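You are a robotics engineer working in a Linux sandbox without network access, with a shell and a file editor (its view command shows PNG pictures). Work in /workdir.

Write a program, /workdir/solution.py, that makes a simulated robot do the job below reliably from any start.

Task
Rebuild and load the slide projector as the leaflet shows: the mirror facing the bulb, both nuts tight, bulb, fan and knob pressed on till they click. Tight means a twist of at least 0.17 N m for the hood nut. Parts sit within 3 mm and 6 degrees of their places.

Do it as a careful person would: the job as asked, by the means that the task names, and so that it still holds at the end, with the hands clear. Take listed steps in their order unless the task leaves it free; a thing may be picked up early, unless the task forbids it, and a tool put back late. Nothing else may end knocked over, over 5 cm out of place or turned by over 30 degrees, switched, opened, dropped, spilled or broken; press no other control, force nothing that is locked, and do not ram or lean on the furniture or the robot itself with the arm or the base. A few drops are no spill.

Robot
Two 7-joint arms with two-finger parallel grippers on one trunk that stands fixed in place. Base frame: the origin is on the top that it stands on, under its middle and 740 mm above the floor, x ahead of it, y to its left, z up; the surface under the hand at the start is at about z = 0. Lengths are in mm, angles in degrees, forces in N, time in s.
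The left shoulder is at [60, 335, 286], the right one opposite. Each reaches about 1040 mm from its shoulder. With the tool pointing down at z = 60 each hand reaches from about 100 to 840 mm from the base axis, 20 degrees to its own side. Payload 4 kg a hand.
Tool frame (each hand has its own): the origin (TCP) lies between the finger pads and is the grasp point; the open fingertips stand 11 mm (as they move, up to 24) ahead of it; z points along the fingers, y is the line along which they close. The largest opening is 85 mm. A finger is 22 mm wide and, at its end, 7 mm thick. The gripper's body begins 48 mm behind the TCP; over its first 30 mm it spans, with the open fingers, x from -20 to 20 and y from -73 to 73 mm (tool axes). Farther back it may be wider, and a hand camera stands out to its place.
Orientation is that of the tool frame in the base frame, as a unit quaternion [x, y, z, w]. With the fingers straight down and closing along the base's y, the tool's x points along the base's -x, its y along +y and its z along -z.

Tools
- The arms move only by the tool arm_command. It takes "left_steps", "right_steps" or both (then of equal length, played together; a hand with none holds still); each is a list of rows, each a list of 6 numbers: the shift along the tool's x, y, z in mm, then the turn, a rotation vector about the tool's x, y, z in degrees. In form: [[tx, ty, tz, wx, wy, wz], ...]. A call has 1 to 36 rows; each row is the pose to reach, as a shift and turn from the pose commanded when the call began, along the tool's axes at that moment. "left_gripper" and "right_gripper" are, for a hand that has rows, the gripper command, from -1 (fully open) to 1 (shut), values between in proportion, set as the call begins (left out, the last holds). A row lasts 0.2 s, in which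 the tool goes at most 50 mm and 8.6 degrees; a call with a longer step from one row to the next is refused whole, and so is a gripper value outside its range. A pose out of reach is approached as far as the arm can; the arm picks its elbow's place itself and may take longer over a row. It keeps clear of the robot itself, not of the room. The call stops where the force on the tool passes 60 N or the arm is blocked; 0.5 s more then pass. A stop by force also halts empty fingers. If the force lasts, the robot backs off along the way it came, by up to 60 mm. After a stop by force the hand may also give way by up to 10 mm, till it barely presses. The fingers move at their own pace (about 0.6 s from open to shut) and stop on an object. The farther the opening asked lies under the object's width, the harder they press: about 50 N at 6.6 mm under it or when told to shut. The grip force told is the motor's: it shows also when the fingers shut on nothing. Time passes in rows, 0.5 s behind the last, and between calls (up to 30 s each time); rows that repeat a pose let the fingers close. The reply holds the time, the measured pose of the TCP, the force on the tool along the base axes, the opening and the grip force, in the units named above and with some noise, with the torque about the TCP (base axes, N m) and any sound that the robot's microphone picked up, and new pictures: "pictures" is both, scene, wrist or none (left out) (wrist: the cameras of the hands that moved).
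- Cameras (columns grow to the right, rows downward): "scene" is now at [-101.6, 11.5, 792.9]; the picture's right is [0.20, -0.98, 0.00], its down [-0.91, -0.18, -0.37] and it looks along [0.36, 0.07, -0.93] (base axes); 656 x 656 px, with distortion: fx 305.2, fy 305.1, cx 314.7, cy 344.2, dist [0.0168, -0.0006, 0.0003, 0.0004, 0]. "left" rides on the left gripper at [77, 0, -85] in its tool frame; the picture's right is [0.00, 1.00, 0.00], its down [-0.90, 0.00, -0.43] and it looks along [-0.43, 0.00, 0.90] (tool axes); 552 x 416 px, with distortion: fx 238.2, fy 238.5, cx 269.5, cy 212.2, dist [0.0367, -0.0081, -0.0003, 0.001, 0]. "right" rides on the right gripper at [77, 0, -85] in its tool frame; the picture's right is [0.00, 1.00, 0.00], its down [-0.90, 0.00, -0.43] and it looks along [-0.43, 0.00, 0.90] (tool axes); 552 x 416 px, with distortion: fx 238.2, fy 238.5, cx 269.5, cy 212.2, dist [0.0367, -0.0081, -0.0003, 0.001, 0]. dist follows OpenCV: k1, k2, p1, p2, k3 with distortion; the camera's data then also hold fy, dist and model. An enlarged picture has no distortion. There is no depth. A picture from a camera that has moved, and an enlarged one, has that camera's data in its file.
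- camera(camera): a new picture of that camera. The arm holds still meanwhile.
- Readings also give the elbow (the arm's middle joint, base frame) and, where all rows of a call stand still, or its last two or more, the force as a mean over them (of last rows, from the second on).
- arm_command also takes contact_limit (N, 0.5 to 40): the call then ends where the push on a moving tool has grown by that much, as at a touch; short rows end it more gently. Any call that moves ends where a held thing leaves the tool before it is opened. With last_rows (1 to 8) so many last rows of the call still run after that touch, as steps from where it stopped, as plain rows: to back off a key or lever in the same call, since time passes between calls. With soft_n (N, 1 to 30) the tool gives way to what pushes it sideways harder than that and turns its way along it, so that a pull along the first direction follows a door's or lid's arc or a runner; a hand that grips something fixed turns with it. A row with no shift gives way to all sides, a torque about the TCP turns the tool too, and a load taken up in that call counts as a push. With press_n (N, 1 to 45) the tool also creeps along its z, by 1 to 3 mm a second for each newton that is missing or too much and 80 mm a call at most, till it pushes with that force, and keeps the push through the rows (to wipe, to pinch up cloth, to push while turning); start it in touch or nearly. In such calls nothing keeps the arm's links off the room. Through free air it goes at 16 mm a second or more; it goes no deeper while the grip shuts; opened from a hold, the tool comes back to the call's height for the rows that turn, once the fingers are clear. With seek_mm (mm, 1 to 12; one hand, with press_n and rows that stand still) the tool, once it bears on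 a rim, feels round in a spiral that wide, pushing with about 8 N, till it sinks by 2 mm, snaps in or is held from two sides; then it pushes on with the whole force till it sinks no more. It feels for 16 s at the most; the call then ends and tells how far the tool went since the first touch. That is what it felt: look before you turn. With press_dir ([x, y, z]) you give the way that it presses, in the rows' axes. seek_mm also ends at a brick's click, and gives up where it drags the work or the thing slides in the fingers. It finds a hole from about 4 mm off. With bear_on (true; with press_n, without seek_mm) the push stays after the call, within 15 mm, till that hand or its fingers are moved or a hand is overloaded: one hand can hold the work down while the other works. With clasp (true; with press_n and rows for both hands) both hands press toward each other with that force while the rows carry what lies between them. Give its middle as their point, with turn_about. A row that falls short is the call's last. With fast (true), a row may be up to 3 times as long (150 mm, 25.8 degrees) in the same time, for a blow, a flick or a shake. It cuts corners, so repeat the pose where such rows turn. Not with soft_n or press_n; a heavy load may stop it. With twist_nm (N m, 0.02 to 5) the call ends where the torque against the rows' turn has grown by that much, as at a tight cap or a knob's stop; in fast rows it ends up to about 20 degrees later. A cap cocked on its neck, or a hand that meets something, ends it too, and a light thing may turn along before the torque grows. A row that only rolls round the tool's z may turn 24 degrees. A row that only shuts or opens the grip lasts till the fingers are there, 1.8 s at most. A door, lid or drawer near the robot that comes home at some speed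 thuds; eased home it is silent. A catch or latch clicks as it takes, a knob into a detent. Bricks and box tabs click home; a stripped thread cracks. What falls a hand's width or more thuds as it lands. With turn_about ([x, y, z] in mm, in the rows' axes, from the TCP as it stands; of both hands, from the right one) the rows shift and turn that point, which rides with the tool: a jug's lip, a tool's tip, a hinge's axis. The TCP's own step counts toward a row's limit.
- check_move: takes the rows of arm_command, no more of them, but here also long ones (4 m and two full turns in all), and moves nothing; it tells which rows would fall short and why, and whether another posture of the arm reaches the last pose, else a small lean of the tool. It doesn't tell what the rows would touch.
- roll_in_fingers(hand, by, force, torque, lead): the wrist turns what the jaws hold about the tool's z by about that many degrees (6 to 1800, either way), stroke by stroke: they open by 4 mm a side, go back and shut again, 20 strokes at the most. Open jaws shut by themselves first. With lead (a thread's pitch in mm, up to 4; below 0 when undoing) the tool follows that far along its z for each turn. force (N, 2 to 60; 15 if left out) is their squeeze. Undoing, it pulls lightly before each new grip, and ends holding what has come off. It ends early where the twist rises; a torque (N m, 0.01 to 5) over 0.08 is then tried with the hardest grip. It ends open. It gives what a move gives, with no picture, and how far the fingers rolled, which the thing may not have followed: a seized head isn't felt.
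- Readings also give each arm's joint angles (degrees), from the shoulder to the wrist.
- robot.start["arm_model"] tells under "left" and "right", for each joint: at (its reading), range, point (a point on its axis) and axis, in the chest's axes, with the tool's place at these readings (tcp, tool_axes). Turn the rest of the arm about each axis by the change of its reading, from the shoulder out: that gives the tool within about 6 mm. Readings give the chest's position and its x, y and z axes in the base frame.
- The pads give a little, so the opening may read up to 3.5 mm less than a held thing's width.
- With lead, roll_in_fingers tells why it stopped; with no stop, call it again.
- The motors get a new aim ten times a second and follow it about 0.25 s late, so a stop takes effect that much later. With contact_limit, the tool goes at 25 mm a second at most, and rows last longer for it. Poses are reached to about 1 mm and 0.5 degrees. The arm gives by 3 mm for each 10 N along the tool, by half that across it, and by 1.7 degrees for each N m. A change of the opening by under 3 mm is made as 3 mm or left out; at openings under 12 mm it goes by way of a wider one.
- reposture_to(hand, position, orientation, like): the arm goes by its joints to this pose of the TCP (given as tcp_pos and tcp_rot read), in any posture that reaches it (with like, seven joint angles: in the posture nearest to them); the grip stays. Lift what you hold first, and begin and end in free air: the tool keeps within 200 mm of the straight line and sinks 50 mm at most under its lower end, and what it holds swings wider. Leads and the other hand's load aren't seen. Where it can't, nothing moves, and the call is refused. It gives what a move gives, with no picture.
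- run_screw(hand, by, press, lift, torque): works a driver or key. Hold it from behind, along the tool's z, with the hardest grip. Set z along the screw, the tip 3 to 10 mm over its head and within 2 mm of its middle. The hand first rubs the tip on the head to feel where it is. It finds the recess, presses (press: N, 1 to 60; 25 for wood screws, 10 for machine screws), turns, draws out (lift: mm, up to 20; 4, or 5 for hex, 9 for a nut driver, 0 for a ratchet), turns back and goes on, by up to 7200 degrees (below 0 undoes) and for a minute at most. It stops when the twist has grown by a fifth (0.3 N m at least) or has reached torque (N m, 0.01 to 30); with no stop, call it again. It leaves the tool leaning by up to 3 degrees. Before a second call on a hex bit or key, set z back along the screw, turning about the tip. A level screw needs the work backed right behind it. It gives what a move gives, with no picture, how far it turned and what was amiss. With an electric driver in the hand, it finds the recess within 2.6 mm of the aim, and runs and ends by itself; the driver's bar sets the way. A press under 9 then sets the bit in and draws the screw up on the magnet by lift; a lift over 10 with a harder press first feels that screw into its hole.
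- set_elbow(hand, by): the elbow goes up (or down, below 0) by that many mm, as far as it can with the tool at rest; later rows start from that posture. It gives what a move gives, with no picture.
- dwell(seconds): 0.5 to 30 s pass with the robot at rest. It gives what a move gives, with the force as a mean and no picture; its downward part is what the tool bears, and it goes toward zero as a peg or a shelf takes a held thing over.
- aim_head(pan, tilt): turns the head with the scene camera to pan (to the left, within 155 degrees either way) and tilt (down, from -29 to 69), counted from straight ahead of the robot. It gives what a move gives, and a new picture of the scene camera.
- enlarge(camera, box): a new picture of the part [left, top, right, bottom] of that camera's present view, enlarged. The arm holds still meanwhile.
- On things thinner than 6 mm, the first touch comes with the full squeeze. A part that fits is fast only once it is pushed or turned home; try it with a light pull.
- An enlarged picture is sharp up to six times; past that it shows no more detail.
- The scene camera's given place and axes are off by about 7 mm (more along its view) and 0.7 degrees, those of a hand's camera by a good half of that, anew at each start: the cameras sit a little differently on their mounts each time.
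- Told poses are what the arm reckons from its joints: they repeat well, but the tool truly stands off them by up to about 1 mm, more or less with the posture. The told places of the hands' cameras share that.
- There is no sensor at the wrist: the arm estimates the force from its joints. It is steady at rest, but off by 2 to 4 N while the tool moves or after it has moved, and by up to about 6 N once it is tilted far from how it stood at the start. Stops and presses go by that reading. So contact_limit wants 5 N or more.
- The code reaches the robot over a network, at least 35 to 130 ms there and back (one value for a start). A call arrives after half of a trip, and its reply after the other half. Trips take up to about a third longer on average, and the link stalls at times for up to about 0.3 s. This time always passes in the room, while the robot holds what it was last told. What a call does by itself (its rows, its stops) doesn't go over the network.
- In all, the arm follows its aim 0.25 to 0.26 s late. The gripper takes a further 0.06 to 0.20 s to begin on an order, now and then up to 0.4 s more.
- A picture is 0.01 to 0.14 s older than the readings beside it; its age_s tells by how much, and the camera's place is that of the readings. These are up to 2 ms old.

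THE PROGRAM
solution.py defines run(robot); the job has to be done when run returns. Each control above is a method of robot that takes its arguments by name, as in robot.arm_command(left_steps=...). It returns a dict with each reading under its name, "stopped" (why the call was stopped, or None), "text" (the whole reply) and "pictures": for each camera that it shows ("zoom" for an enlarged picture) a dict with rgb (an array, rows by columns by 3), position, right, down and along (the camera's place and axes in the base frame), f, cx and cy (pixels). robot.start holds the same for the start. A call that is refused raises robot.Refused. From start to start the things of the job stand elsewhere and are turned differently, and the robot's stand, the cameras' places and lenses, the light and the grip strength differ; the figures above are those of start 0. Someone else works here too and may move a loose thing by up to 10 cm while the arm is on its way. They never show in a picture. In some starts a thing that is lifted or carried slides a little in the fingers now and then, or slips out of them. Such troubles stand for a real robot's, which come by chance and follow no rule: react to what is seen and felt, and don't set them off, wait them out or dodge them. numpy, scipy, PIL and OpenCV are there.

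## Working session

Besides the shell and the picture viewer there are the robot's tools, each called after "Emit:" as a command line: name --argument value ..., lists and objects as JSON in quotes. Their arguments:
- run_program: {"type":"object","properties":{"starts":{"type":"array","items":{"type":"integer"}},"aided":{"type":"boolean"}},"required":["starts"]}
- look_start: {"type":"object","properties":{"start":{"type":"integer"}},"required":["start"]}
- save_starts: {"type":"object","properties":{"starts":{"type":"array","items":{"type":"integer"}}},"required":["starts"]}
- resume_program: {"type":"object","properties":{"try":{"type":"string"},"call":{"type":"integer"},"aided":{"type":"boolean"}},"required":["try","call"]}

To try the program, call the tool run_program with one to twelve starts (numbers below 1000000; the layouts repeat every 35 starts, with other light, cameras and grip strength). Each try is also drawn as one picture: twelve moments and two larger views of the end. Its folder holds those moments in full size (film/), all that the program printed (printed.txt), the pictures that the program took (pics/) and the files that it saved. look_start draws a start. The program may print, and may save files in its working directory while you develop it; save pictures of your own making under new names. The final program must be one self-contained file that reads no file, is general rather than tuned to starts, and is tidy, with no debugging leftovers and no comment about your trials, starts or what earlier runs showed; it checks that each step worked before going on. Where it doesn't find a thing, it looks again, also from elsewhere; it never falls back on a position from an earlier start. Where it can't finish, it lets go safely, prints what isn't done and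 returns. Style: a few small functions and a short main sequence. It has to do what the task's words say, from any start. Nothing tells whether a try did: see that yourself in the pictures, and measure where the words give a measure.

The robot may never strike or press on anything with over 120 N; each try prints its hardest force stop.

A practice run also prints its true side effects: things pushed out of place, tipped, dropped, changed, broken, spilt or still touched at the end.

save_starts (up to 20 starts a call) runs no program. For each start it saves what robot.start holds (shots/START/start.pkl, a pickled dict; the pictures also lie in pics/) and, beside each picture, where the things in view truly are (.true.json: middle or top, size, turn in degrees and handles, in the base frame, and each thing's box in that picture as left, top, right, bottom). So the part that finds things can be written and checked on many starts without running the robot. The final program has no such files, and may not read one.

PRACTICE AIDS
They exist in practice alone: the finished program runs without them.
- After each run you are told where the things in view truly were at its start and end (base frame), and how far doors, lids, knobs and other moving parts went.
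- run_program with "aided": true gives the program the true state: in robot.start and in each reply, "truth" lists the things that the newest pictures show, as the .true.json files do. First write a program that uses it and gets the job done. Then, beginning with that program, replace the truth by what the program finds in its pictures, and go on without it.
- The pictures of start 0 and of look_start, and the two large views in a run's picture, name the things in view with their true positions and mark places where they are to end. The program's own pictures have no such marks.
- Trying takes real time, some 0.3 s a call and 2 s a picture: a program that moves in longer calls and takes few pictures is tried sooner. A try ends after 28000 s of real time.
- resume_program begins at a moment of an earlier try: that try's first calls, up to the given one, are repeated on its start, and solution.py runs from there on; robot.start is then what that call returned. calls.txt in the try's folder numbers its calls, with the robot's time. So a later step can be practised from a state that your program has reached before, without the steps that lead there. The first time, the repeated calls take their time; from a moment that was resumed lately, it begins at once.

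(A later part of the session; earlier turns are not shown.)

```bash
cd /workdir/src; cat f_job.py
```

```text
# ---------------------------------------------------------------- looking

NUDGES = [shift(*nudge) for nudge in [(0, 0), *3.6 * circle(6), *2 * circle(6)[:, ::-1]]]


class Lookout:
    """The two arms, moving their cameras over the table."""

    def __init__(self, robot):
        self.arms, self.table = (Arm(robot, 'left', 1), Arm(robot, 'right', -1)), Table()

    def load(self, arm):
        return [thing for thing in self.table.known() if thing.base is arm]

    def go(self, arm, goal, **options):
        """Swing one arm to goal, or as near above it as is clear, with the other one out of its way."""
        relief = self.table.relief(self.arms)
        for each in self.arms:
            if each is not arm or arm.twisted(110) and not self.load(arm):
                each.park(relief)
        load = [apply(part.local, np.r_[part.shape.corners, part.shape.scatter(600)[0]]) for part in self.load(arm)]
        arm.swing(goal, relief, load, min([45] + [part.pace for part in self.load(arm)]), **options)

    def survey(self):
        """Pictures of the whole table from both hands, from slightly different places each time."""
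        pictures = []
        for arm in self.arms:
            own = []
            for x, y, yaw in ((380, 450, 90), (380, 30, 90), (330, 200, 0)):
                tool = down(180 + yaw * arm.side, 9)
                eye = [x, y * arm.side, 500] + RANDOM.uniform(-25, 25, 3) * [1, 1, 0]
                self.go(arm, at(eye - apply(tool, CAMERA[:3, 3]), tool), opening=85)
                own += [arm.enlarge([left, 0, left + 331, 250]) for left in (0, 221)]
            if arm.mat is None:
                arm.mat = mat_tone(own)
            pictures += own
        return pictures

    def views(self, arm, point, distance, turns, tilts, relief):
        """Reachable poses from which the camera sees point above the fingers, each with its strain."""
        way, found = point - shoulder(arm.side), []
        for turned, tilt in itertools.product(turns, tilts):
            tool = down(np.degrees(np.arctan2(way[1], way[0])) + 180 + turned, tilt)
            tool = at(point - apply(tool @ CAMERA, [0, -.34 * distance, .94 * distance]), tool)
            strain = arm.strain(tool, 85, relief)
            if strain < np.inf and relief.clearance(apply(tool, hand_points(85)), 15) > 15:
                sight = np.linspace(point, apply(tool, CAMERA[:3, 3]), 60)[5:]
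                found.append((strain + 5 * (relief.clearance(sight, 0) < 0), tool))
        return found

    def look_round(self, point, distance, but=()):
        """Pictures of what lies round a point, from three sides."""
        relief = self.table.relief([*self.arms, *but])
        choices = {arm: self.views(arm, point, distance, range(-120, 121, 30), (-30, -15, 0, 15, 30), relief) for arm in self.arms}
        arm = max(choices, key=lambda arm: sum(strain < 6 for strain, _ in choices[arm]) + len(choices[arm]) / 9 + 6 * (arm.off(arm.rest) > 20))
        if len(choices[arm]) < 3:
            return self.look_round(point, distance + 50, but) if distance < 420 else self.survey()
        pictures, seen = [], [np.array([0, 0, -9])]
        for _ in range(3):
            _, tool = max(choices[arm], key=lambda view: min(.7, *(norm(view[1][:3, 2] - way) for way in seen))
                          - view[0] / 25 - arm.off(view[1]) / 1000)
            self.go(arm, tool, opening=85)
            pictures.append(arm.enlarge([104, 0, 435, 250]))
            seen.append(tool[:3, 2])
        return pictures

    def calibrate(self, arm):
        """Find how the camera sits on its hand, from views all round the projector's body. Tells whether that worked."""
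        body, pictures, relief = self.table.body, [], self.table.relief([])
        for turned, distance, tilt in ((-100, 400, 10), (-100, 250, -10), (0, 330, 25), (0, 250, 0), (100, 250, 10), (100, 400, -10)):
            views = self.views(arm, apply(body.pose, [0, 0, 50]), distance, [turned], [tilt, -tilt, tilt + 15, tilt - 15], relief)
            for _, tool in views[:1]:
                self.go(arm, tool)
                pictures.append(arm.enlarge([104, 0, 435, 250]))
        share, eye, pose = best(fit_camera(body.pose @ flip, pictures) for flip in EITHER_WAY)
        log('calibrate', arm.name, len(pictures), share, untwist(inv(CAMERA) @ eye), pose)  #dev
        if share > .45 and len(pictures) > 2:
            arm.eye = eye
            body.put(pose)
        return arm.eye is eye

    def get_ready(self):
        """Calibrate the cameras and find all things."""
        table = self.table
        for arm in self.arms:
            arm.reposture(arm.rest)
        for _ in range(3):
            pictures = self.survey()
            table.measure_mat(pictures)
            for thing in (table.body, table.leaflet):
                thing.put(table.find(thing, pictures)[1])
            if all(self.calibrate(arm) for arm in self.arms[::-1]):
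                break
        else:
            raise Trouble('the projector is not clearly seen')
        table.take_stock(pictures, table.loose[1:])
        for thing in table.loose:
            if thing.local is None:
                self.locate(thing, pictures, needed=bool(thing.grips) or thing in table.racks)
        for thing in (table.mirror, table.hood):
            self.locate(thing, trust=0)

    def locate(self, thing, overview=None, trust=TRUST, needed=True):
        """Find a thing anew, by a close look where it should be or where a look at the whole table shows it."""
        aim = None if thing.local is None else thing.middle
        for least in (.8, .7, .7, .6, .5):
            pictures = self.look_round(aim, 230 + np.ptp(thing.shape.corners) / 2, [thing]) if aim is not None else overview or self.survey()
            merit, pose = self.table.find(thing, pictures, bool(thing.grips))
            seen, overview = apply(pose, thing.shape.corners.mean(0)), None
            away = np.inf if aim is None else norm(seen - aim)
            log('locate', thing.name, merit, away, pose, pictures=pictures, shape=thing.shape, pose=pose)  #dev
            if away < 90 and self.table.accept(thing, merit, pose, pictures, least, trust):
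                return
            aim = seen if merit > .55 or merit > .3 and away > 15 else None
        if needed:
            raise Trouble(f'the {thing.name} is not to be seen', thing)

    def refit(self, thing, picture):
        """Correct the pose of a thing by a picture from close by."""
        self.table.expect([picture], [thing])
        shape = self.table.figure(thing)
        merit, pose = best(judge(shape, nudge @ thing.pose, [picture], [4, 4, .5, .1, .1, 6], (6, 4, 3, 2, 1.5, 1)) for nudge in NUDGES[:7])
        log('refit', thing.name, merit, pose[:3, 3] - thing.pose[:3, 3], untwist(pose @ inv(thing.pose))[3:], picture=picture, shape=shape, pose=pose)  #dev
        if merit < .5:
            raise Trouble(f'the {thing.name} is not where it was', thing)
        thing.put(pose, thing.base)

    def pin(self, thing, pictures):
        """Correct the pose of the body, the magazine or a rack by close pictures, first with all that is joined to it."""
        root = thing.base or thing
        self.table.expect(pictures, [root])
        start, figure = at([*root.pose[:2, 3], 0], root.pose), self.table.figure(root)
        fits = [level(figure, start @ nudge, pictures) for nudge in NUDGES]
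        merit, pose = best((share - norm((pose - start)[:3, 3]) / 30, pose) for share, pose in fits)
        log('there', root.name, merit, untwist(inv(start) @ pose)[[0, 1, 2, 5]])  #dev
        if merit < .25:
            raise Trouble(f'the {root.name} is not where it was', root)
        root.put(pose)
        if thing.base:
            thing.local = min(self.table.seats[thing].local @ EITHER_WAY, key=lambda way: norm(way - thing.local))
        for picture in pictures:
            picture.expect([other.shape.moved(other.pose) for other in self.table.known() if other is not thing])
        share, pose = level(thing.shape, thing.pose, pictures)
        log('pin', thing.name, share, untwist(inv(thing.pose) @ pose)[[0, 1, 2, 5]], pictures=pictures, shape=thing.shape, pose=pose)  #dev
        thing.put(pose, thing.base)

    def sight(self, arm, grip, part, base=None):
        """See how the part sits in the fingers, where it may have slid or turned, and where base stands."""
        if not grip.holds(arm.opening):
            raise Trouble('it slipped out of the fingers')
        picture = arm.enlarge([117, 105, 422, 335])
        self.table.expect([picture], [part])
        merit, pose = fit_held(part, arm.pose @ shift(z=fingertip(grip.width) - 5), picture)
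        log('held', part.name, merit, untwist(inv(arm.pose) @ pose @ inv(part.local)), picture=picture, shape=part.shape, pose=pose)  #dev
        if merit < .42:
            raise Trouble('it does not show in the fingers')
        part.put(pose, arm)
        truth(part, arm)  #dev
        if base:
            self.pin(base, [picture])

    def inspect(self, arm, part):
        """See that a part just let go is in its seat."""
        self.go(arm, shift(z=25) @ arm.pose)
        picture = arm.enlarge([117, 80, 422, 310])
        self.table.expect([picture], [part])
        merit, pose = judge(part.shape, part.pose, [picture], [1, 1, 1, .5, .5, .5], (2, 1.5, 1, .7))
        log('inspect', part.name, merit, (pose - part.pose)[:3, 3], picture=picture, shape=part.shape, pose=pose)  #dev
        truth(part, arm)  #dev
        if merit < .5:
            raise Trouble(f'the {part.name} does not show in its place', self.table.body)


def fit_held(part, pads, picture):
    """The merit and the pose of the best match for a part between the pads, looking farther afield if need be."""
    def fit(x, z, turned):
        start = twist([x, 0, z, 0, turned, 0]) @ held
        step, _, share = align(part.shape, [picture], lambda step, picture: picture.view @ pads @ twist(step) @ start,
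                               [1.5, .5, 1.5, 1, 3, 1], (2, 1.5, 1, .7))
        pose, change = pads @ twist(step) @ start, untwist(twist(step) @ start @ inv(held))
        return share + likeness(part.shape, pose[None], [picture], 300, True)[0] / 2 - norm(change / np.repeat([80, 250], 3)), pose

    held = inv(pads) @ part.pose
    fits = [fit(*-pads[2, [0, 2]] * slid, turned) for slid in (0, 2.5, 5, 8, 11) for turned in (0, 6, -6, 13, -13)]
    if best(fits)[0] < .85:
        fits += [(merit - .12, pose) for merit, pose in itertools.starmap(fit, RANDOM.normal(size=(200, 3)) * [6, 6, 18])]
    return best(fits)


def fit_camera(pose, pictures):
    """The share of edges found, the camera's pose on its hand and the body's pose that explain pictures of the body."""
    eye = CAMERA
    for shape, reaches in ((BASE + FITTINGS, (20, 14, 10, 7, 5, 3)), (FITTINGS, (3, 2, 1.5, 1.2, 1.2))):
        x, _, share = align(shape, pictures, lambda x, picture: inv(picture.tool @ eye @ twist(x[:6])) @ pose @ twist([*x[6:9], 0, 0, x[9]]),
                            [3, 3, 10, .5, .5, .5, 10, 10, 1, 3], reaches)
        eye, pose = eye @ twist(x[:6]), pose @ twist([*x[6:9], 0, 0, x[9]])
    return share, eye, pose


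# ---------------------------------------------------------------- taking and placing

DETOUR, HOPELESS = 5, 60


class Fitter(Lookout):
    """The two arms, putting parts in their seats."""

    def __init__(self, robot):
        super().__init__(robot)
        self.misses, self.source = Counter(), None

    def strains(self, part, pose, relief, spare):
        """For each arm, grip and spin, the strain of holding the part at pose with the fingers open by spare."""
        return np.array([[[arm.strain(pose @ spin @ grip.tool, grip.opening(spare), relief) for spin in part.spins]
                          for grip in part.grips] for arm in self.arms])

    def plan(self, part):
        """The first leg of a part's easiest way to its seat, if there is one: arm, grip, seat to go to and the spin at both ends."""
        relief, seats = self.table.relief([part]), [self.table.seats[part]]
        costs = np.array([[grip.cost + 3 * self.misses[arm, grip] ** 2 for grip in part.grips] for arm in self.arms])
        first = self.strains(part, part.pose, relief, WIDE) + costs[..., None]
        onward = self.strains(part, seats[0].pose(seats[0].short), relief, LOOSE)[None]
        if first.min() < HOPELESS and (first.min(2) + onward[0].min(2)).min() > DETOUR + 5:
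            seats += self.table.stops(part, relief)
            there = np.array([self.strains(part, stop.pose(), relief, WIDE) for stop in seats[1:]]).reshape(-1, *first.shape)
            for _ in range(3):
                further = (there.min(3) + costs + onward.min((0, 3))).min((1, 2))
                onward = np.r_[onward[:1], there + DETOUR + further[:, None, None, None]]
        total = first.min(2) + onward.min(3)
        seat, arm, grip = np.unravel_index(total.argmin(), total.shape)
        log('plan', part.name, total.min(), first[arm, grip].min(), self.arms[arm].name, grip, seat and (getattr(seats[seat].base, 'name', ''), untwist(seats[seat].pose()).round()))  #dev
        if total.min() < HOPELESS:
            return (self.arms[arm], part.grips[grip], seats[seat],
                    part.spins[first[arm, grip].argmin()], part.spins[onward[seat, arm, grip].argmin()])

    def take(self, arm, grip, part, spin):
        """Look closely at a part, and pick it up."""
        self.go(arm, part.pose @ spin @ grip.tool @ shift(z=-100), opening=grip.opening(WIDE))
        root = part.base if part.base in self.table.racks else part
        self.refit(root, arm.look(apply(root.pose, self.table.figure(root).corners)))
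        tool = part.pose @ spin @ grip.tool
        start = tool @ shift(*tool[2, :3] * [25, 0, 25])
        self.go(arm, start)
        arm.creep(start)
        if arm.feel(tool, 8, 5) and arm.off(tool) > 3:
            raise Trouble(f'the fingers met something beside the {part.name}', root)
        arm.grip(0)
        if not grip.holds(arm.opening):
            raise Trouble(f'the {part.name} is not in the fingers', root)
        seat, base, pose = self.table.seats[part], part.base, part.pose
        held, self.source = inv(arm.pose) @ pose @ spin, arm.pose
        part.base, part.local = arm, shift(y=-(held @ grip.tool)[1, 3]) @ held
        if arm.feel((shift(*seat.way * (seat.depth + 4)) if base is seat.base else shift(z=30)) @ arm.pose, 14, 3):
            arm.move(self.source)
            self.let_go(arm, part, grip.opening(LOOSE), pose, base)
            raise Trouble(f'the {part.name} is stuck', self.table.body)

    def insert(self, arm, grip, part, seat, spin):
        """Bring the held part to a seat by sight and lead it in, feeling round where it lands on a rim."""
        def tool(gap, aside=0):
            return seat.pose(gap) @ spin @ inv(part.local) @ shift(x=aside)

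        entry, clicks = seat.depth + 4, arm.clicks
        self.go(arm, shift(z=35) @ tool(entry))
        self.sight(arm, grip, part, seat.base)
        for aside in (0, 1.3, -1.3):
            turned = norm(untwist(grip.tool @ part.local)[3:])
            if turned > 10 and arm.strain(tool(seat.short), grip.opening(LOOSE), self.table.relief([part])) == np.inf:
                raise Trouble('it has turned too far in the fingers')
            arm.creep(shift(z=10) @ tool(entry))
            self.sight(arm, grip, part, seat.base)
            arm.creep(tool(entry, aside))
            arm.feel(tool(seat.short - seat.force, aside), seat.force)
            sank = seat.gap(part.pose) < seat.entered - 1 or arm.seek(-seat.way)
            gap, part.fast = seat.gap(part.pose), seat.finish == 'click' and arm.clicks > clicks
            log('gap', part.name, gap, (inv(seat.pose()) @ part.pose)[:3, 3], part.fast)  #dev
            entered = seat.short - 7 < gap < (seat.entered if sank else seat.short + 2) and norm((part.pose - seat.pose(gap))[:3, 3]) < 6
            if part.fast or entered or arm.feel(shift(*seat.way * (entry - gap)) @ arm.pose, 14, 5):
                return self.let_go(arm, part, grip.opening(LOOSE), seat.landing(gap), seat.base)
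        raise Trouble(f'the {part.name} does not go in', *filter(None, [seat.base]))

    def let_go(self, arm, part, opening, pose, base=None):
        part.put(pose, base)
        arm.grip(opening)
        arm.reach(shift(z=45) @ arm.pose, step=8)

    def carry(self, part):
        """Take a part to its seat, or to a stop on its way there."""
        leg = self.plan(part)
        if leg is None:
            return self.drag(part)
        arm, grip, seat, spin, last_spin = leg
        self.misses[arm, grip] += 1
        self.take(arm, grip, part, spin)
        self.insert(arm, grip, part, seat, last_spin)
        self.misses[arm, grip] -= 1
        if seat.base is None:
            self.locate(part)
        elif seat.holds(part) and not part.fast:
            self.inspect(arm, part)

    def easiest(self, part, frame, ways):
        """The arm and the pose of its tool for the least awkward of these grips, which are given in a frame on the part."""
        relief = self.table.relief([part])
        options = [(arm.strain(frame @ grip.tool, grip.opening(WIDE), relief) + (arm.off(arm.rest) < 20), arm, frame @ grip.tool)
                   for arm in self.arms for grip in ways]
        strain, arm, tool = min(options, key=lambda option: option[0])
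        if strain == np.inf:
            raise Trouble(f'the {part.name} is out of reach', self.table.body)
        return arm, tool

    def drag(self, part):
        """Draw a loose part that can't be taken where it lies to a better spot close by, with shut fingers on its top."""
        def awkward(way):
            blocked = min(relief.clearance(points + way[:3, 3] * share, 0) for share in (.3, .6, 1)) < -2
            strain = self.strains(part, way @ part.pose, relief, WIDE).min() + arm.strain(way @ tool, 0, relief)
            return 100 * blocked + min(strain, HOPELESS) - relief.room(apply(way, points)).min() / 10 + RANDOM.uniform(0, 8)

        self.misses.clear()
        if part.base is not None:
            raise Trouble(f'the {part.name} is out of reach', self.table.body)
        relief, points = self.table.relief([part]), apply(part.pose, part.shape.scatter(400)[0])
        top = max(points, key=lambda point: point[2] - norm((point - part.middle)[:2]) / 3)
        arm, tool = self.easiest(part, at(top), grips(0, 5, (0, 22), LEANS, range(0, 360, 30)))
        way = min((shift(*way) for way in 45 * circle(12)), key=awkward)
        log('drag', part.name, arm.name, tool, way)  #dev
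        self.go(arm, shift(z=15) @ tool, opening=0)
        arm.feel(shift(z=-15) @ tool, 6)
        arm.move(way @ arm.pose, step=3, press_n=6, press_dir=(-arm.pose[2, :3]).tolist())
        arm.reach(shift(z=60) @ arm.pose, step=8)
        self.locate(part)

    def press(self, part):
        """Push a part home with shut fingers, harder each time till it clicks or is there."""
        seat, top = self.table.seats[part], part.shape.corners[:, 2].max()
        arm, tool = self.easiest(part, part.pose, grips(0, 5, (top, top + 22), (0, 15, -15, 90, -90), range(0, 360, 30)))
        before, clicks, start = seat.gap(part.pose), arm.clicks, shift(*seat.way * 16) @ tool
        self.go(arm, start, opening=0)
        arm.creep(start)
        for force, step in ((16, 2), (30, 2), (40, 5))[:3 if seat.finish else 1] if seat.upright else ((8, 2), (13, 2)):
            arm.feel(shift(*seat.way * -(before + force)) @ tool, force, step)
            gap = before + (arm.pose - tool)[:3, 3] @ seat.way
            log('press', force, gap, arm.clicks - clicks)  #dev
            if arm.clicks > clicks or gap < 1.5 and seat.finish != 'click':
                break
        part.fast = arm.clicks > clicks or abs(gap) < 2
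        part.put(seat.pose(gap * (gap > 2 and not part.fast)), seat.base)
        arm.reach(start, shift(z=15) @ start, step=10)
        if gap < -5 or not seat.holds(part):
            raise Trouble(f'the {part.name} does not go home', self.table.body)

    def tighten(self, nut):
        """Run a nut down its stud till it is tight."""
        seat = self.table.seats[nut]
        arm, tool = self.easiest(nut, nut.pose, grips(24.5, 11, (4.5, 30), [0], range(0, 360, 15)))
        self.go(arm, shift(z=15) @ tool, opening=34)
        arm.creep(shift(z=15) @ tool, tool)
        for _ in range(5):
            arm.call('roll_in_fingers', hand=arm.name, by=1800, force=15, torque=.24, lead=1)
            if arm.reply['stopped']:
                break
        gap = seat.gap(nut.pose) + (arm.pose - tool)[2, 3]
        log('tighten', gap, arm.reply['stopped'])  #dev
        nut.fast = 'torque asked' in str(arm.reply['stopped']) and gap < 3
        nut.put(seat.pose(0 if nut.fast else max(gap, 0)), seat.base)
        arm.reach(shift(z=30) @ arm.pose, step=8)
        if not nut.fast:
            raise Trouble(f'the {nut.name} is not tight')

    def free_hands(self):
        """Set down what a hand still holds where it came from, and raise both hands."""
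        for arm in self.arms:
            for part in self.load(arm):
                if arm.opening > 1:
                    with suppress(Trouble):
                        self.go(arm, self.source)
                    with suppress(Trouble):
                        arm.feel(at([*arm.pose[:2, 3], 0], arm.pose), 8)
                part.put(shift(z=-self.table.relief([part]).clearance(apply(part.pose, part.shape.corners), 0)) @ part.pose)
            if arm.off(arm.rest) > 20:
                arm.grip(min(max(arm.opening + 7, 12.5), 85))
                arm.move(shift(z=np.clip(220 - arm.pose[2, 3], 1, 150)) @ arm.pose, step=15)

    def install(self, *parts):
        for part in parts:
            self.bring_home(part)

    def bring_home(self, part, doubtful=()):
        """Bring a part into its seat for good, looking again and trying anew after each mishap."""
        seat, presses = self.table.seats[part], 0
        for _ in range(20):
            try:
                if doubtful:
                    self.free_hands()
                    for thing in dict.fromkeys(doubtful):
                        self.locate(thing)
                    doubtful = ()
                if seat.holds(part):
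                    return
                if part.base is not seat.base or presses == 2:
                    presses = 0
                    self.carry(part)
                elif seat.finish == 'twist':
                    self.tighten(part)
                else:
                    presses += 1
                    self.press(part)
            except Trouble as trouble:
                print(f'{part.name}: {trouble}')
                log('trouble', part.name, trouble, [thing.name for thing in trouble.things])  #dev
                doubtful = *trouble.things, part
        raise Trouble(f'the {part.name} is not in its place')

    def review(self, *parts):
        """Look over parts that were put in, and put right what has come out or stands the wrong way round."""
        for _ in range(2):
            pictures = self.look_round(np.mean([part.middle for part in parts], 0), 280)
            with suppress(Trouble):
                self.pin(self.table.seats[parts[-1]].base, pictures)
            doubtful = [part for part in parts if not self.table.confirm(part, pictures)]
            log('review', [part.name for part in doubtful], pictures=pictures)  #dev
            if not doubtful:
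                return
            for part in doubtful:
                self.bring_home(part, [self.table.body, part])

    def stand_down(self):
        with suppress(Trouble):
            self.free_hands()
        for arm in self.arms:
            with suppress(Trouble):
                arm.park(self.table.relief(self.arms))
```

```bash
cd /workdir; ls; cat x1.py; echo ----; cat x4.py; echo ----; cat build.py; cat src/z_dev.py
```

```text
__pycache__
ba.py
bodyP.pkl
build.py
calib.pkl
devv.py
dm
e1.py
e2.py
e3.py
e4.py
e5.py
ed.py
eng.py
errs
fitbody.py
fitparts.py
gt.pkl
kin.py
lg
lib0.py
mkstates.py
mont.py
pics
qs
runs
shots
sm
solution.py
src
src_old
start0
t1.py
t10.py
t11.py
t12.py
t13.py
t14.py
t15.py
t16.py
t17.py
t18.py
t19.py
t2.py
t20.py
t21.py
t22.py
t23.py
t24.py
t25.py
t26.py
t27.py
t28.py
t29.py
t3.py
t30.py
t31.py
t32.py
t33.py
t34.py
t35.py
t36.py
t37.py
t38.py
t39.py
t4.py
t40.py
t41.py
t42.py
t43.py
t44.py
t45.py
t46.py
t47.py
t48.py
t49.py
t5.py
t6.py
t7.py
t8.py
t9.py
tmp
views2.pkl
x1.py
x2.py
x3.py
x4.py
x5.py
RESUME = None
DROPS = 0
_Fitter = Fitter
class Fitter(_Fitter):
    def __init__(self, robot):
        super().__init__(Spy(robot)); _N['bench'] = self
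        self.dice = np.random.default_rng(int(abs(robot.start['left_tcp_pos'][0]) * 10 + abs(robot.start['right_tcp_pos'][1]) * 1000)); self.dropped = set()

    def get_ready(self):
        if RESUME: return restore(self, pickle.load(open(RESUME, 'rb')))
        super().get_ready(); checkpoint(self, 'ready')

    def bring_home(self, part, doubtful=()):
        n = _N['calls']
        super().bring_home(part, doubtful)
        if _N['calls'] > n: checkpoint(self, part.name.replace(' ', '_'))

    def insert(self, arm, grip, part, seat, spin):
        if self.dice.random() < DROPS and part not in self.dropped:
            self.dropped.add(part)
            a, b = arm.pose, seat.pose(seat.depth + 39) @ spin @ inv(part.local); u = self.dice.uniform(.05, 1)
            self.go(arm, at(a[:3, 3] * (1 - u) + b[:3, 3] * u, a if u < .5 else b))
            arm.grip(min(grip.width + 20, 85)); arm.grip(0); log('DROP', part.name, u, part.pose)
            raise Trouble('it slipped out of the fingers (practice)')
        return super().insert(arm, grip, part, seat, spin)

_run = run
def run(robot):
    try: _run(robot)
    except Exception:
        log(traceback.format_exc()); checkpoint(_N['bench'], 'crash'); raise
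    log('==== end', 'call', _N['calls'], 'cpu', time.process_time())
----

def rebuild(fitter):
    t = fitter.table
    fitter.install(t.fan)
    for part in (t.bulb, t.nuts[0], t.magazine, t.knob):
        before = part.middle
        try: fitter.drag(part)
        except Trouble as e: log('trouble', e)
        log('dragged', part.name, part.middle - before)
----
import sys,glob,re
# build.py final | build.py dev [extra.py]
src=''.join(open(f).read() for f in sorted(glob.glob('/workdir/src/[a-y]_*.py')))
if sys.argv[1]=='final':
    src=''.join(l for l in src.splitlines(True) if not l.rstrip().endswith('#dev'))
else:
    src+=open('/workdir/src/z_dev.py').read()
    for f in sys.argv[2:]: src+='\n\n'+open(f).read()
open('/workdir/solution.py','w').write(src)
compile(src,'solution.py','exec'); print(len(src.splitlines()),'lines')


# ---------------------------------------------------------------- dev harness
import pickle, time, traceback, os, re
np.set_printoptions(suppress=True, precision=2, linewidth=200)
_LOG = open('log.txt', 'w')
_N = {'calls': 0, 'pics': 0}


def _fmt(a):
    if isinstance(a, np.ndarray) and a.shape == (4, 4): return str(untwist(a).round(1))
    if isinstance(a, (float, np.floating)): return f'{a:.2f}'
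    return str(a)


def log(*a, picture=None, pictures=(), shape=None, pose=None):
    tag = ''
    pictures = [picture] if picture is not None else pictures
    if len(pictures):
        _N['pics'] += 1
        os.makedirs('dbg', exist_ok=True)
        name = f"dbg/{_N['pics']:03d}_{a[0]}_{str(a[1]).replace(' ', '_')[:20] if isinstance(a[1], str) else ''}"
        ims = []
        for p in pictures:
            k = 1.5 if len(pictures) == 1 else 1
            im = cv2.resize(p.raw[..., ::-1], None, fx=k, fy=k, interpolation=cv2.INTER_CUBIC)
            if shape is not None:
                pts, _ = outline(p, shape, p.view @ pose)
                for q in (p.pixels(apply(p.view @ pose, pts)) + .5) * k - .5:
                    cv2.circle(im, (int(q[0] * 16), int(q[1] * 16)), int(8 * k), (255, 0, 255), -1, cv2.LINE_AA, 4)
            ims.append(cv2.resize(im, (int(552 * k), int(416 * k))))
        ims += [0 * ims[0]] * (-len(ims) % 3 if len(ims) > 1 else 0)
        cv2.imwrite(name + '.jpg', np.vstack([np.hstack(ims[i:i + 3]) for i in range(0, len(ims), 3)]))
        pickle.dump(dict(pics=[(p.data, p.tool, p.arm.name, p.opening) for p in pictures], pose=pose, state=_state(_N['bench']), truth=_N.get('truth')), open(name + '.pkl', 'wb'))
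        tag = f"[{_N['pics']}]"
    print(*map(_fmt, a), tag, file=_LOG, flush=True)


_init = Picture.__init__
def _init2(self, data, arm):
    _init(self, data, arm); self.raw = data['rgb']; self.data = data; self.opening = arm.opening
Picture.__init__ = _init2


class Spy:
    def __init__(self, robot, calls=0):
        self.robot, self.start, self.Refused = robot, robot.start, robot.Refused
        _N['calls'] = calls

    def __getattr__(self, name):
        def call(**k):
            _N['calls'] += 1
            r = getattr(self.robot, name)(**k)
            if r.get('truth'): _N['truth'] = r['truth']
            if name != 'enlarge':
                h = k.get('hand') or ('left' if 'left_steps' in k else 'right')
                opts = {a: b for a, b in k.items() if not a.endswith('steps') and a not in ('hand', 'position', 'orientation', 'like')}
                rows = k.get(h + '_steps')
                extra = [l for l in r['text'].split('\n') if not re.match(r'(t|left_[\w ]+|right_[\w ]+|chest \w+|head pan, tilt):', l) and 'joints allow' not in l]
                print(f"   #{_N['calls']} t={r.get('t')} {name} {h} {len(rows) if rows else ''} {np.round(rows[-1], 1) if rows else ''} {opts or ''} -> {r.get(h + '_tcp_pos')} F{r.get(h + '_force')} o{r.get(h + '_opening')} q{np.round(r.get(h + '_joint angles', [])).astype(int)} {extra or ''}", file=_LOG, flush=True)
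            return r
        return call


_NAMES = {'rear condenser': 'condenser', 'front condenser': 'condenser', 'rear nut': 'nut', 'front nut': 'nut', 'heat filter': 'filter', 'lens': 'projection', 'hood': 'lamp hood', 'bulb': 'projector bulb', 'magazine': 'slide magazine'}
def truth(part, arm):
    key = _NAMES.get(part.name, part.name.replace(' slide', ' photo'))
    mid = apply(part.pose, (part.shape.corners.min(0) + part.shape.corners.max(0)) / 2)
    c = [t for t in _N.get('truth') or [] if key in t['name']]
    if c:
        t = min(c, key=lambda t: norm(mid - t['centre']))
        log('truth', 'err(tool)', (t['centre'] - mid) @ arm.pose[:3, :3], 'tilt', t.get('tilt'), 'mine', np.degrees(np.arccos(np.clip(part.pose[2, 2], -1, 1))))


def _things(table):
    return [*table.loose, *table.optics, *table.slides]


def _state(bench):
    t = bench.table
    return dict(things={x.name: (getattr(x.base, 'name', None), x.local) for x in _things(t)}, low=getattr(t, 'low', None), high=getattr(t, 'high', None),
                arms={a.name: (a.eye, a.mat, a.pose) for a in bench.arms}, calls=_N['calls'], v2=True, fast=[x.name for x in _things(t) if x.fast])


def checkpoint(bench, label):
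    pickle.dump(_state(bench), open(f'state_{label}.pkl', 'wb'))
    log('==== checkpoint', label, 'call', _N['calls'], 'cpu', time.process_time())


def restore(bench, state):
    t = bench.table
    by = {x.name: x for x in (*_things(t), *bench.arms)}
    for name, (base, local) in state['things'].items():
        by[name].base, by[name].local, by[name].fast = by.get(base), local, name in state['fast']
    for a in bench.arms:
        a.eye, a.mat = state['arms'][a.name][:2]
    t.low, t.high = state['low'], state['high']
    t.mat = union(patch(25, 25, 'mat').moved(shift(*corner + [25, 25, -1])) for corner in grid(t.low - 10, t.high - 20, 50).reshape(-1, 3))
    _N['calls'] = state['calls']
```

```bash
cd /workdir/src; cat d_things.py
```

```text
# ---------------------------------------------------------------- the things

STILL = [np.eye(4)]
EITHER_WAY = [np.eye(4), turn(z=180)]
ROUND = [turn(z=a) for a in range(0, 360, 15)]
ROLLS = [turn(x=a) for a in range(0, 360, 90)]
SQUARELY = [roll @ flip for roll in ROLLS for flip in EITHER_WAY]
TUMBLES = [turn(*way) for way in Rotation.from_quat(RANDOM.normal(size=(300, 4))).as_rotvec(degrees=True)]
LEANS = 0, 12, -12, 25, -25, 40, -40
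WIDE, LOOSE = 13, 7
TRUST = .45


class Thing:
    """Something on the table. It lies loose or rides on a base: another thing or a hand.

    rests are the ways it lies on the table and spins the turns that leave it as good as it was.
    twins are the turns that keep its outline; its marks tell those apart. It is carried by pace mm a row.
    """

    def __init__(self, name, shape, grips=(), rests=STILL, spins=STILL, twins=STILL, marks=None, pace=20):
        self.name, self.shape, self.grips, self.rests = name, shape, grips, rests
        self.spins, self.twins, self.marks, self.pace = spins, twins, marks, pace
        self.base = self.local = None
        self.fast, self.slots = False, []
        self.size = np.ptp(apply(rests[0], shape.corners)[:, :2], axis=0)
        self.step = np.clip(self.size.min() / 5, 4, 20)

    @property
    def pose(self):
        return self.local if self.base is None else self.base.pose @ self.local

    @property
    def middle(self):
        return apply(self.pose, self.shape.corners.mean(0))

    def put(self, pose, base=None):
        self.base, self.local = base, pose if base is None else inv(base.pose) @ pose

    def rides(self, other):
        return self is other or self.base is other or isinstance(self.base, Thing) and self.base.rides(other)


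class Grip:
    """A way to hold a part: the tool's pose in the part's frame."""

    def __init__(self, tool, width, cost):
        self.tool, self.width, self.cost = tool, width, cost

    def opening(self, spare):
        return max(self.width + spare, 12.5)

    def holds(self, opening):
        return max(self.width - 4.5, 1) < opening < self.width + 2


def grips(width, across, heights, tilts=LEANS, yaws=(0,), rolls=(0,), cost=0, centre=(0, 0, 0)):
    """Grips whose fingertips reach as deep as they can within across of an axis through centre and between two heights."""
    found = []
    for tilt, yaw, roll in itertools.product(tilts, yaws, rolls):
        way = down(0, tilt)[[0, 2], 2].round(3)
        x, z = np.sign(way) * ([across, np.ptp(heights) / 2] - 11 * abs(way[::-1])) + [0, np.mean(heights)]
        tips = shift(*centre) @ turn(x=roll) @ turn(z=yaw) @ shift(x, 0, z) @ down(0, tilt)
        found.append(Grip(tips @ shift(z=-fingertip(width)), width, cost))
    return found


def both_ways(*angles):
    return [*angles, *(-angle for angle in angles)]


def lying(shape, *turns):
    """The poses of a shape on the table: upright, and tipped over by each of these turns."""
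    return STILL + [shift(z=-apply(way, shape.quads)[..., 2].min()) @ way for way in turns]


class Seat:
    """A place for a part on a base. It goes in by depth, against the direction out, and is let go short of the end.

    A part with a finish has to be made fast there: by a 'push', a 'click' or a 'twist'.
    """

    def __init__(self, base, local, depth, out=(0, 0, 1), short=0, force=12, finish=None):
        self.base, self.local, self.depth, self.out, self.short = base, local, depth, np.array(out), short
        self.force, self.finish = force, finish
        self.entered, self.upright = max(depth - 5, (depth + short) / 2), out[2] > 0

    def pose(self, gap=0):
        return (self.base.pose if self.base else np.eye(4)) @ shift(*self.out * gap) @ self.local

    @property
    def way(self):
        """The direction out, in the base frame."""
        return (self.pose(1) - self.pose())[:3, 3]

    def gap(self, pose):
        """How far a part at pose is from being all the way in."""
        return (pose - self.pose())[:3, 3] @ self.way

    def landing(self, gap):
        """Where a part comes to rest that is let go at gap."""
        if self.finish == 'twist':
            return self.pose(self.short)
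        return self.pose(gap * (gap > self.short + 2) if self.upright else max(gap, self.short))

    def holds(self, part):
        """Whether the part is here for good."""
        return part.base is self.base and self.gap(part.pose) < 2 and (part.fast or not self.finish)


def flat_part(name, shape, face_heights, spins, marks=None):
    """A slide or an optic, to be held by its edges or its faces, or picked up where it lies flat."""
    half, size = shape.corners[:, 0].max(), np.ptp(shape.corners[:, 1])
    ways, rolls = 2 if spins is ROLLS else 1, range(0, 360, 90) if spins is EITHER_WAY else [0]
    holds = grips(size, 11, (size / 2 - 14, 40), yaws=(0, 180)[:ways], cost=half / 3)
    for cost, height in enumerate(face_heights):
        holds += grips(2 * half, 11, (height, 40), yaws=(90, -90)[:ways], cost=cost + 3 - half)
    holds += grips(size, half + 1, (1, 21), both_ways(30, 45, 60, 75, 90), (0, 180)[:ways], rolls, cost=4)
    return Thing(name, shape, holds, [shift(z=half) @ turn(y=way) for way in (90, -90)[:ways]], spins, SQUARELY, marks)


def round_part(name, shape, holds):
    """A nut or a knob, which can be turned over by way of its side."""
    radius, _, height = shape.corners.max(0)
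    holds += grips(holds[0].width, radius - .5, (.5, height - .5), [*both_ways(45, 55, 90, 125, 135), 180], cost=2)
    return Thing(name, shape, holds, [np.eye(4), shift(-height / 2, 0, radius) @ ALONG_X, shift(z=height) @ turn(y=180)], ROUND)


class Table:
    """All that is known of the things on the table."""

    def __init__(self):
        self.trunk = Thing('trunk', TRUNK)
        self.trunk.put(np.eye(4))
        self.body = body = Thing('body', BASE + FITTINGS)
        self.leaflet = Thing('leaflet', LEAFLET)
        self.fan = Thing('fan', FAN, grips(16, 11, (17, 40)) + grips(43.5, 14, (1, 23), both_ways(45, 60, 75, 100, 125), (0, 15, 30), cost=2),
                         lying(FAN, turn(y=20), turn(y=40), turn(y=128.5)), ROUND[::3])
        self.bulb = Thing('bulb', BULB, grips(18, 8.5, (20, 39), both_ways(45, 55, 65, 75, 90, 105, 120)) + grips(18, 11, (24, 50), LEANS[:5], cost=1)
                          + [Grip(shift(z=23) @ turn(x=roll) @ down() @ shift(z=4 - fingertip(46)), 46, 6) for roll in (90, -90)],
                          [shift(-23, 0, 9) @ ALONG_X], ROUND, pace=12)
        self.mirror = flat_part('mirror', MIRROR, (11.5, 17), ROLLS, MIRROR_FACES)
        self.optics = [self.mirror] + [
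            flat_part(name, shape, (11.5, 17), SQUARELY)
            for name, shape in (('rear condenser', CONDENSER), ('heat filter', FILTER), ('front condenser', CONDENSER))]
        self.hood = Thing('hood', HOOD, grips(24, 11, (64.5, 90), [*LEANS, 50, -50], (0, 180))
                          + grips(60, 14, (64.5, 90), both_ways(45, 55, 75), (90, -90), cost=6)
                          + [grip for y in (45.6, -45.6) for grip in grips(3, 14, (-20, 22), both_ways(130, 168), (0, 180), cost=6, centre=(0, y, 0))],
                          lying(HOOD, turn(x=90), turn(x=-90), turn(y=-90), turn(x=180), turn(x=153), turn(x=-153)),
                          twins=EITHER_WAY, marks=HOOD_HOLES)
        self.nuts = [round_part(name, NUT, grips(24.5, 11, (4, 30))) for name in ('rear nut', 'front nut')]
        self.knob = round_part('knob', KNOB, grips(28, 11, (3, 30)))
        self.lens = Thing('lens', LENS, grips(46.9, 10, (12, 34), both_ways(35, 50, 65, 78, 90, 102, 115, 130, 145)),
                          [shift(z=22.9) @ turn(y=85.3)], ROUND, pace=12)
        self.magazine = Thing('magazine', MAGAZINE, grips(57.1, 11, (17.5, 40)) + grips(57.1, 14, (2, 24), both_ways(45, 55, 125, 135, 168), cost=4)
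                              + grips(26, 14, (0, 30), both_ways(12, 45, 55), rolls=(90, -90), cost=4, centre=(0, 0, 13)),
                              lying(MAGAZINE, turn(x=90), ALONG_X, turn(x=180)), EITHER_WAY)
        self.slides = [flat_part(f'{colour} slide', shape, [19.5], EITHER_WAY, LANDSCAPE) for colour, shape in SLIDES.items()]
        self.racks = {Thing('slide rack', SLIDE_RACK, spins=EITHER_WAY): (self.slides, SLIDE_RACK_SLOTS, 31),
                      Thing('optics rack', OPTIC_RACK, spins=EITHER_WAY): (self.optics, OPTIC_RACK_SLOTS, 29)}
        for rack, (plates, slots, height) in self.racks.items():
            for plate in plates:
                plate.slots = [Seat(rack, shift(x, 0, height) @ flip, 14, force=8) for x in slots for flip in EITHER_WAY[:len(plate.rests)]]
        self.loose = [body, self.leaflet, self.hood, *self.racks, self.magazine, Thing('cradle', CRADLE), Thing('stand', STAND, spins=ROUND),
                      self.fan, self.lens, self.bulb, *self.nuts, self.knob]
        self.seats = {
            self.fan: Seat(body, shift(*FAN_SHAFT, 44), 11, finish='click'),
            self.bulb: Seat(body, shift(*SOCKET, 40), 8, finish='click'),
            **{plate: Seat(body, shift(x, AXIS, 63), 20, finish='push' if plate.shape is FILTER else None)
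               for plate, x in zip(self.optics, OPTIC_SLOTS)},
            self.hood: Seat(body, shift(-53.5, AXIS, 40), 16),
            **{nut: Seat(body, shift(*stud, 102), 13, short=6, finish='twist') for nut, stud in zip(self.nuts, STUDS)},
            self.knob: Seat(body, shift(*KNOB_SHAFT, 44), 11, finish='click'),
            self.lens: Seat(body, shift(100.2, AXIS, 65) @ ALONG_X, 44, out=(1, 0, 0), short=2.5, force=8),
            self.magazine: Seat(body, shift(*FRAME, 40), 8, short=5, force=8),
            **{slide: Seat(self.magazine, shift(x, 0, 29), 22) for slide, x in zip(self.slides, SLIDE_SLOTS)}}

    def known(self, but=()):
        return [thing for thing in (self.trunk, *self.loose, *self.optics, *self.slides)
                if thing.local is not None and not any(thing.rides(other) for other in but)]

    def expect(self, pictures, but):
        """Let the pictures expect the mat and all known things but some."""
        shapes = [self.mat] + [thing.shape.moved(thing.pose) for thing in self.known(but)]
        for picture in pictures:
            picture.expect(shapes)

    def relief(self, but):
        return Relief(union(thing.shape.moved(thing.pose) for thing in self.known(but)))

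    def measure_mat(self, pictures):
        ground = grid((-200, -900), (900, 900), 10)
        blue = vote(ground, pictures, lambda picture: picture.fit(['mat'])) > .35
        xs, ys = ground[blue.sum(1) > 25, 0, 0], ground[0, blue.sum(0) > 15, 1]
        self.low, self.high = np.array([xs[0], ys[0]]), np.array([xs[-1], ys[-1]]) + 10
        self.mat = union(patch(25, 25, 'mat').moved(shift(*corner + [25, 25, -1]))
                         for corner in grid(self.low - 10, self.high - 20, 50).reshape(-1, 3))

    def stops(self, part, relief):
        """Where a part can be set down on its way: in the free slots of its rack and on the roomiest spots of the mat."""
        spots = grid(np.maximum(self.low + 80, (150, -500)), np.minimum(self.high - 80, (560, 501)), 20).reshape(-1, 3)
        room = relief.room(spots)
        roomy = room > norm(part.shape.corners - part.shape.corners.mean(0), axis=1).max() + 12
        rating = room.clip(0, 90) - abs(spots[:, 1]) / 10 - norm(spots - part.middle, axis=1) / 20
        spots = distinct(np.array([shift(*spot) for spot in spots])[roomy], rating[roomy], np.zeros(3), 100, 7)
        return [slot for slot in part.slots if slot.base.local is not None and relief.clearance(slot.pose()[None, :3, 3], 8) > 0] + [
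            Seat(None, spot @ turn(z=yaw) @ rest, 8, force=8) for spot in spots for rest in part.rests for yaw in self.yaws(part, rest, 30)]

    def yaws(self, thing, rest, step):
        """The different ways that a thing can be turned on the table."""
        if thing is self.leaflet:
            return np.arange(-30, 31, step)
        return np.arange(0, 360 / sum(rest[2, :3] @ spin[:3, :3] @ rest[2, :3] > .9999 for spin in thing.spins), step)

    def figure(self, thing):
        """The shape that a thing shows together with what rides on it."""
        if thing in self.racks and thing.local is None:
            plates, slots, height = self.racks[thing]
            return union([thing.shape] + [plates[0].shape.painted('any').moved(shift(x, 0, height)) for x in slots])
        return union([thing.shape] + [other.shape.moved(inv(thing.pose) @ other.pose)
                                      for other in self.known() if other is not thing and other.rides(thing)])

    def matches(self, thing, pictures, rest, spots, tumbled=False):
        """The merits and poses of the best matches for a thing that lies by rest, or tumbled, near one of these spots."""
        shape = self.figure(thing)
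        middle, size, step = shape.corners.mean(0), thing.size, thing.step
        angle, spots = np.degrees(step / size.max()), spots + [0, 0, apply(rest, middle)[2]]
        votes = vote(spots, pictures, lambda picture: picture.surprise(set(shape.paints) - {'any'}, size.min()))
        spots = spots[np.argsort(-votes)[:700 if tumbled else 2500]]
        ways = [turn(z=yaw) @ at(0, rest) for yaw in self.yaws(thing, rest, 2 * angle)] + TUMBLES * tumbled
        seeds = np.repeat(np.float32([ways @ shift(*-middle)]), len(spots), 0)
        seeds[..., :3, 3] += spots[:, None]
        free = np.array([1, 1, tumbled, tumbled, tumbled, 1])
        poses = list(search(shape, seeds.reshape(-1, 4, 4), pictures, free * np.repeat([step / 2, angle], 3)))
        flips = [] if thing is self.leaflet else [inv(rest) @ turn(z=180) @ rest] + [turn(x=180)] * tumbled
        poses += [at(apply(poses[0], middle), poses[0] @ flip) @ shift(*-middle) for flip in flips]
        spread = np.maximum(free * np.repeat([step, 6], 3), [0, 0, .3, .05, .05, 0])
        matches = [judge(shape, pose, pictures, spread, np.geomspace(1.3 * step, 1.5, 6)) for pose in poses]
        for _ in range(12 * tumbled):
            pose = jitter(best(matches)[1][None], middle, [2, 2, 4, 10, 10, 10])[0]
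            matches.append(judge(shape, pose, pictures, spread, np.geomspace(step, 1.5, 5)))
        return matches

    def find(self, thing, pictures, fallen=False):
        """The merit and the pose of the best match for a thing that rests on the table or, if fallen, may lie anyhow."""
        self.expect(pictures, [thing])
        relief, spots = self.relief([thing]), grid(self.low, self.high, thing.step).reshape(-1, 3)
        seats = [seat for seat in ([self.seats[thing], *thing.slots] if fallen else []) if seat.base.local is not None]
        matches = [judge(self.figure(thing), pose, pictures, [2, 2, *[2 if fallen else .05] * 3, 2], (3, 2, 1.5, 1.5))
                   for pose in [seat.pose(seat.short) for seat in seats] + [thing.pose] * (thing.local is not None)]
        if not fallen:
            return best(matches + self.matches(thing, pictures, thing.rests[0], spots[relief.under(spots, 3) == 0]))
        tops = spots + np.outer(relief.under(spots, 0), [0, 0, 1])
        matches += [match for rest in thing.rests for match in self.matches(thing, pictures, rest, tops)]
        spots = np.vstack([spots[relief.under(spots, 15) + thing.size.max() > z] + [0, 0, z] for z in np.arange(0, 130, thing.step)])
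        matches += [(merit - .05, pose) for merit, pose in self.matches(thing, pictures, thing.rests[0], spots, True)]
        return best((merit - relief.unrest(apply(pose, thing.shape.scatter(400)[0])) / 30, pose) for merit, pose in matches)

    def settle(self, thing, pose, pictures, trust):
        """Note a thing as found at pose: which way round it is, and whether it stands in its seat or in a slot.

        Its marks tell the way round, against some trust that it has not turned far.
        """
        twins, rating = pose @ thing.twins, np.zeros(len(thing.twins))
        if thing.marks:
            rating += likeness(thing.marks, twins, pictures, 200) + [level(thing.marks, twin, pictures)[0] for twin in twins]
        log('marks', thing.name, rating)  #dev
        if thing.local is not None:
            rating += [trust * np.interp(norm(untwist(inv(thing.pose) @ twin)[3:]), [0, 30, 90], [1, .95, 0]) for twin in twins]
        pose = twins[rating.argmax()]
        if thing.spins is ROUND:
            pose = pose @ turn(z=np.degrees(np.arctan2(pose[2, 1], pose[2, 0])))
        thing.put(pose)
        seats = [self.seats[thing], *thing.slots] if thing in self.seats else []
        for seat, spin in itertools.product([seat for seat in seats if seat.base.local is not None], thing.spins):
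            gap = seat.gap(pose)
            if -5 < gap < seat.entered and norm(untwist(inv(seat.pose(gap) @ spin) @ pose) / [5, 5, 5, 7, 7, 20]) < 1:
                thing.put(seat.pose(gap) @ spin, seat.base)

    def confirm(self, part, pictures):
        """Whether the pictures show a part in its seat, the right way round."""
        self.expect(pictures, [part])
        seat = self.seats[part]
        merit, pose = judge(self.figure(part), part.pose, pictures, [1.5, 1.5, 1.5, .5, .5, .5], (3, 2, 1.5, 1, 1))
        log('confirm', part.name, merit, seat.gap(pose))  #dev
        if merit > .5 and part is self.mirror:
            self.settle(part, part.pose, pictures, TRUST / 2)
        return merit > .5 and seat.gap(pose) < 2.7 and seat.holds(part)

    def sort_plates(self, rack, pictures):
        """Tell by their colours which plate stands in which slot of a rack."""
        plates, slots, height = self.racks[rack]
        places = rack.pose @ np.array([shift(x, 0, height) for x in slots])
        self.expect(pictures, plates)
        rims = [patch(plate.shape.corners[:, 0].max() - .5, 20, plate.shape.paints[len(plate.shape.paints) // 2])
                .moved(shift(z=plate.shape.corners[:, 2].max())) for plate in plates]
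        rating = [likeness(rim, places, pictures, 40) for rim in rims]
        for plate, slot in zip(plates, linear_sum_assignment(rating, maximize=True)[1]):
            plate.put(places[slot], rack)

    def take_stock(self, pictures, things):
        """Find these things on the table, the clearest first."""
        matches = {}
        for thing in things:
            matches[thing] = self.find(thing, pictures)
            if np.ptp(thing.shape.corners, axis=0).max() > 100:
                self.accept(thing, *matches.pop(thing), pictures, .6)
        while matches:
            thing = max(matches, key=lambda thing: matches[thing][0])
            if self.accept(thing, *matches.pop(thing), pictures):
                for other, (_, pose) in matches.items():
                    if norm(pose[:3, 3] - thing.pose[:3, 3]) < 60:
                        matches[other] = self.find(other, pictures)

    def accept(self, thing, merit, pose, pictures, least=.75, trust=TRUST):
        """Note a match if it is good enough, and tell whether it is."""
        log('match', thing.name, merit, pose)  #dev
        if merit > least:
            fresh = thing.local is None
            self.settle(thing, pose, pictures, trust)
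            if fresh and thing in self.racks:
                self.sort_plates(thing, pictures)
        return merit > least


def best(matches):
    return max(matches, key=lambda match: match[0])


def level(shape, pose, pictures):
    """Fit a shape's edges from a pose that is nearly right, without tilting it. Gives the share found and the pose."""
    x, _, share = align(shape, pictures, lambda x, picture: picture.view @ pose @ twist([*x[:3], 0, 0, x[3]]), [1.5, 1.5, 1, .4], (2, 1.3, .8))
    return share, pose @ twist([*x[:3], 0, 0, x[3]])


def judge(shape, pose, pictures, spread, reaches):
    """Fit a shape's edges from pose on, by steps along the base's axes. Gives the match's merit and its pose."""
    def stepped(x):
        return at(pose[:3, 3] + x[:3], turn(*x[3:]) @ pose)

    x, _, share = align(shape, pictures, lambda x, picture: picture.view @ stepped(x), spread, reaches)
    poses = stepped(x)[None]
    return share + likeness(shape, poses, pictures, 600, True)[0] - spill(shape, poses, pictures)[0] / 2, poses[0]
```

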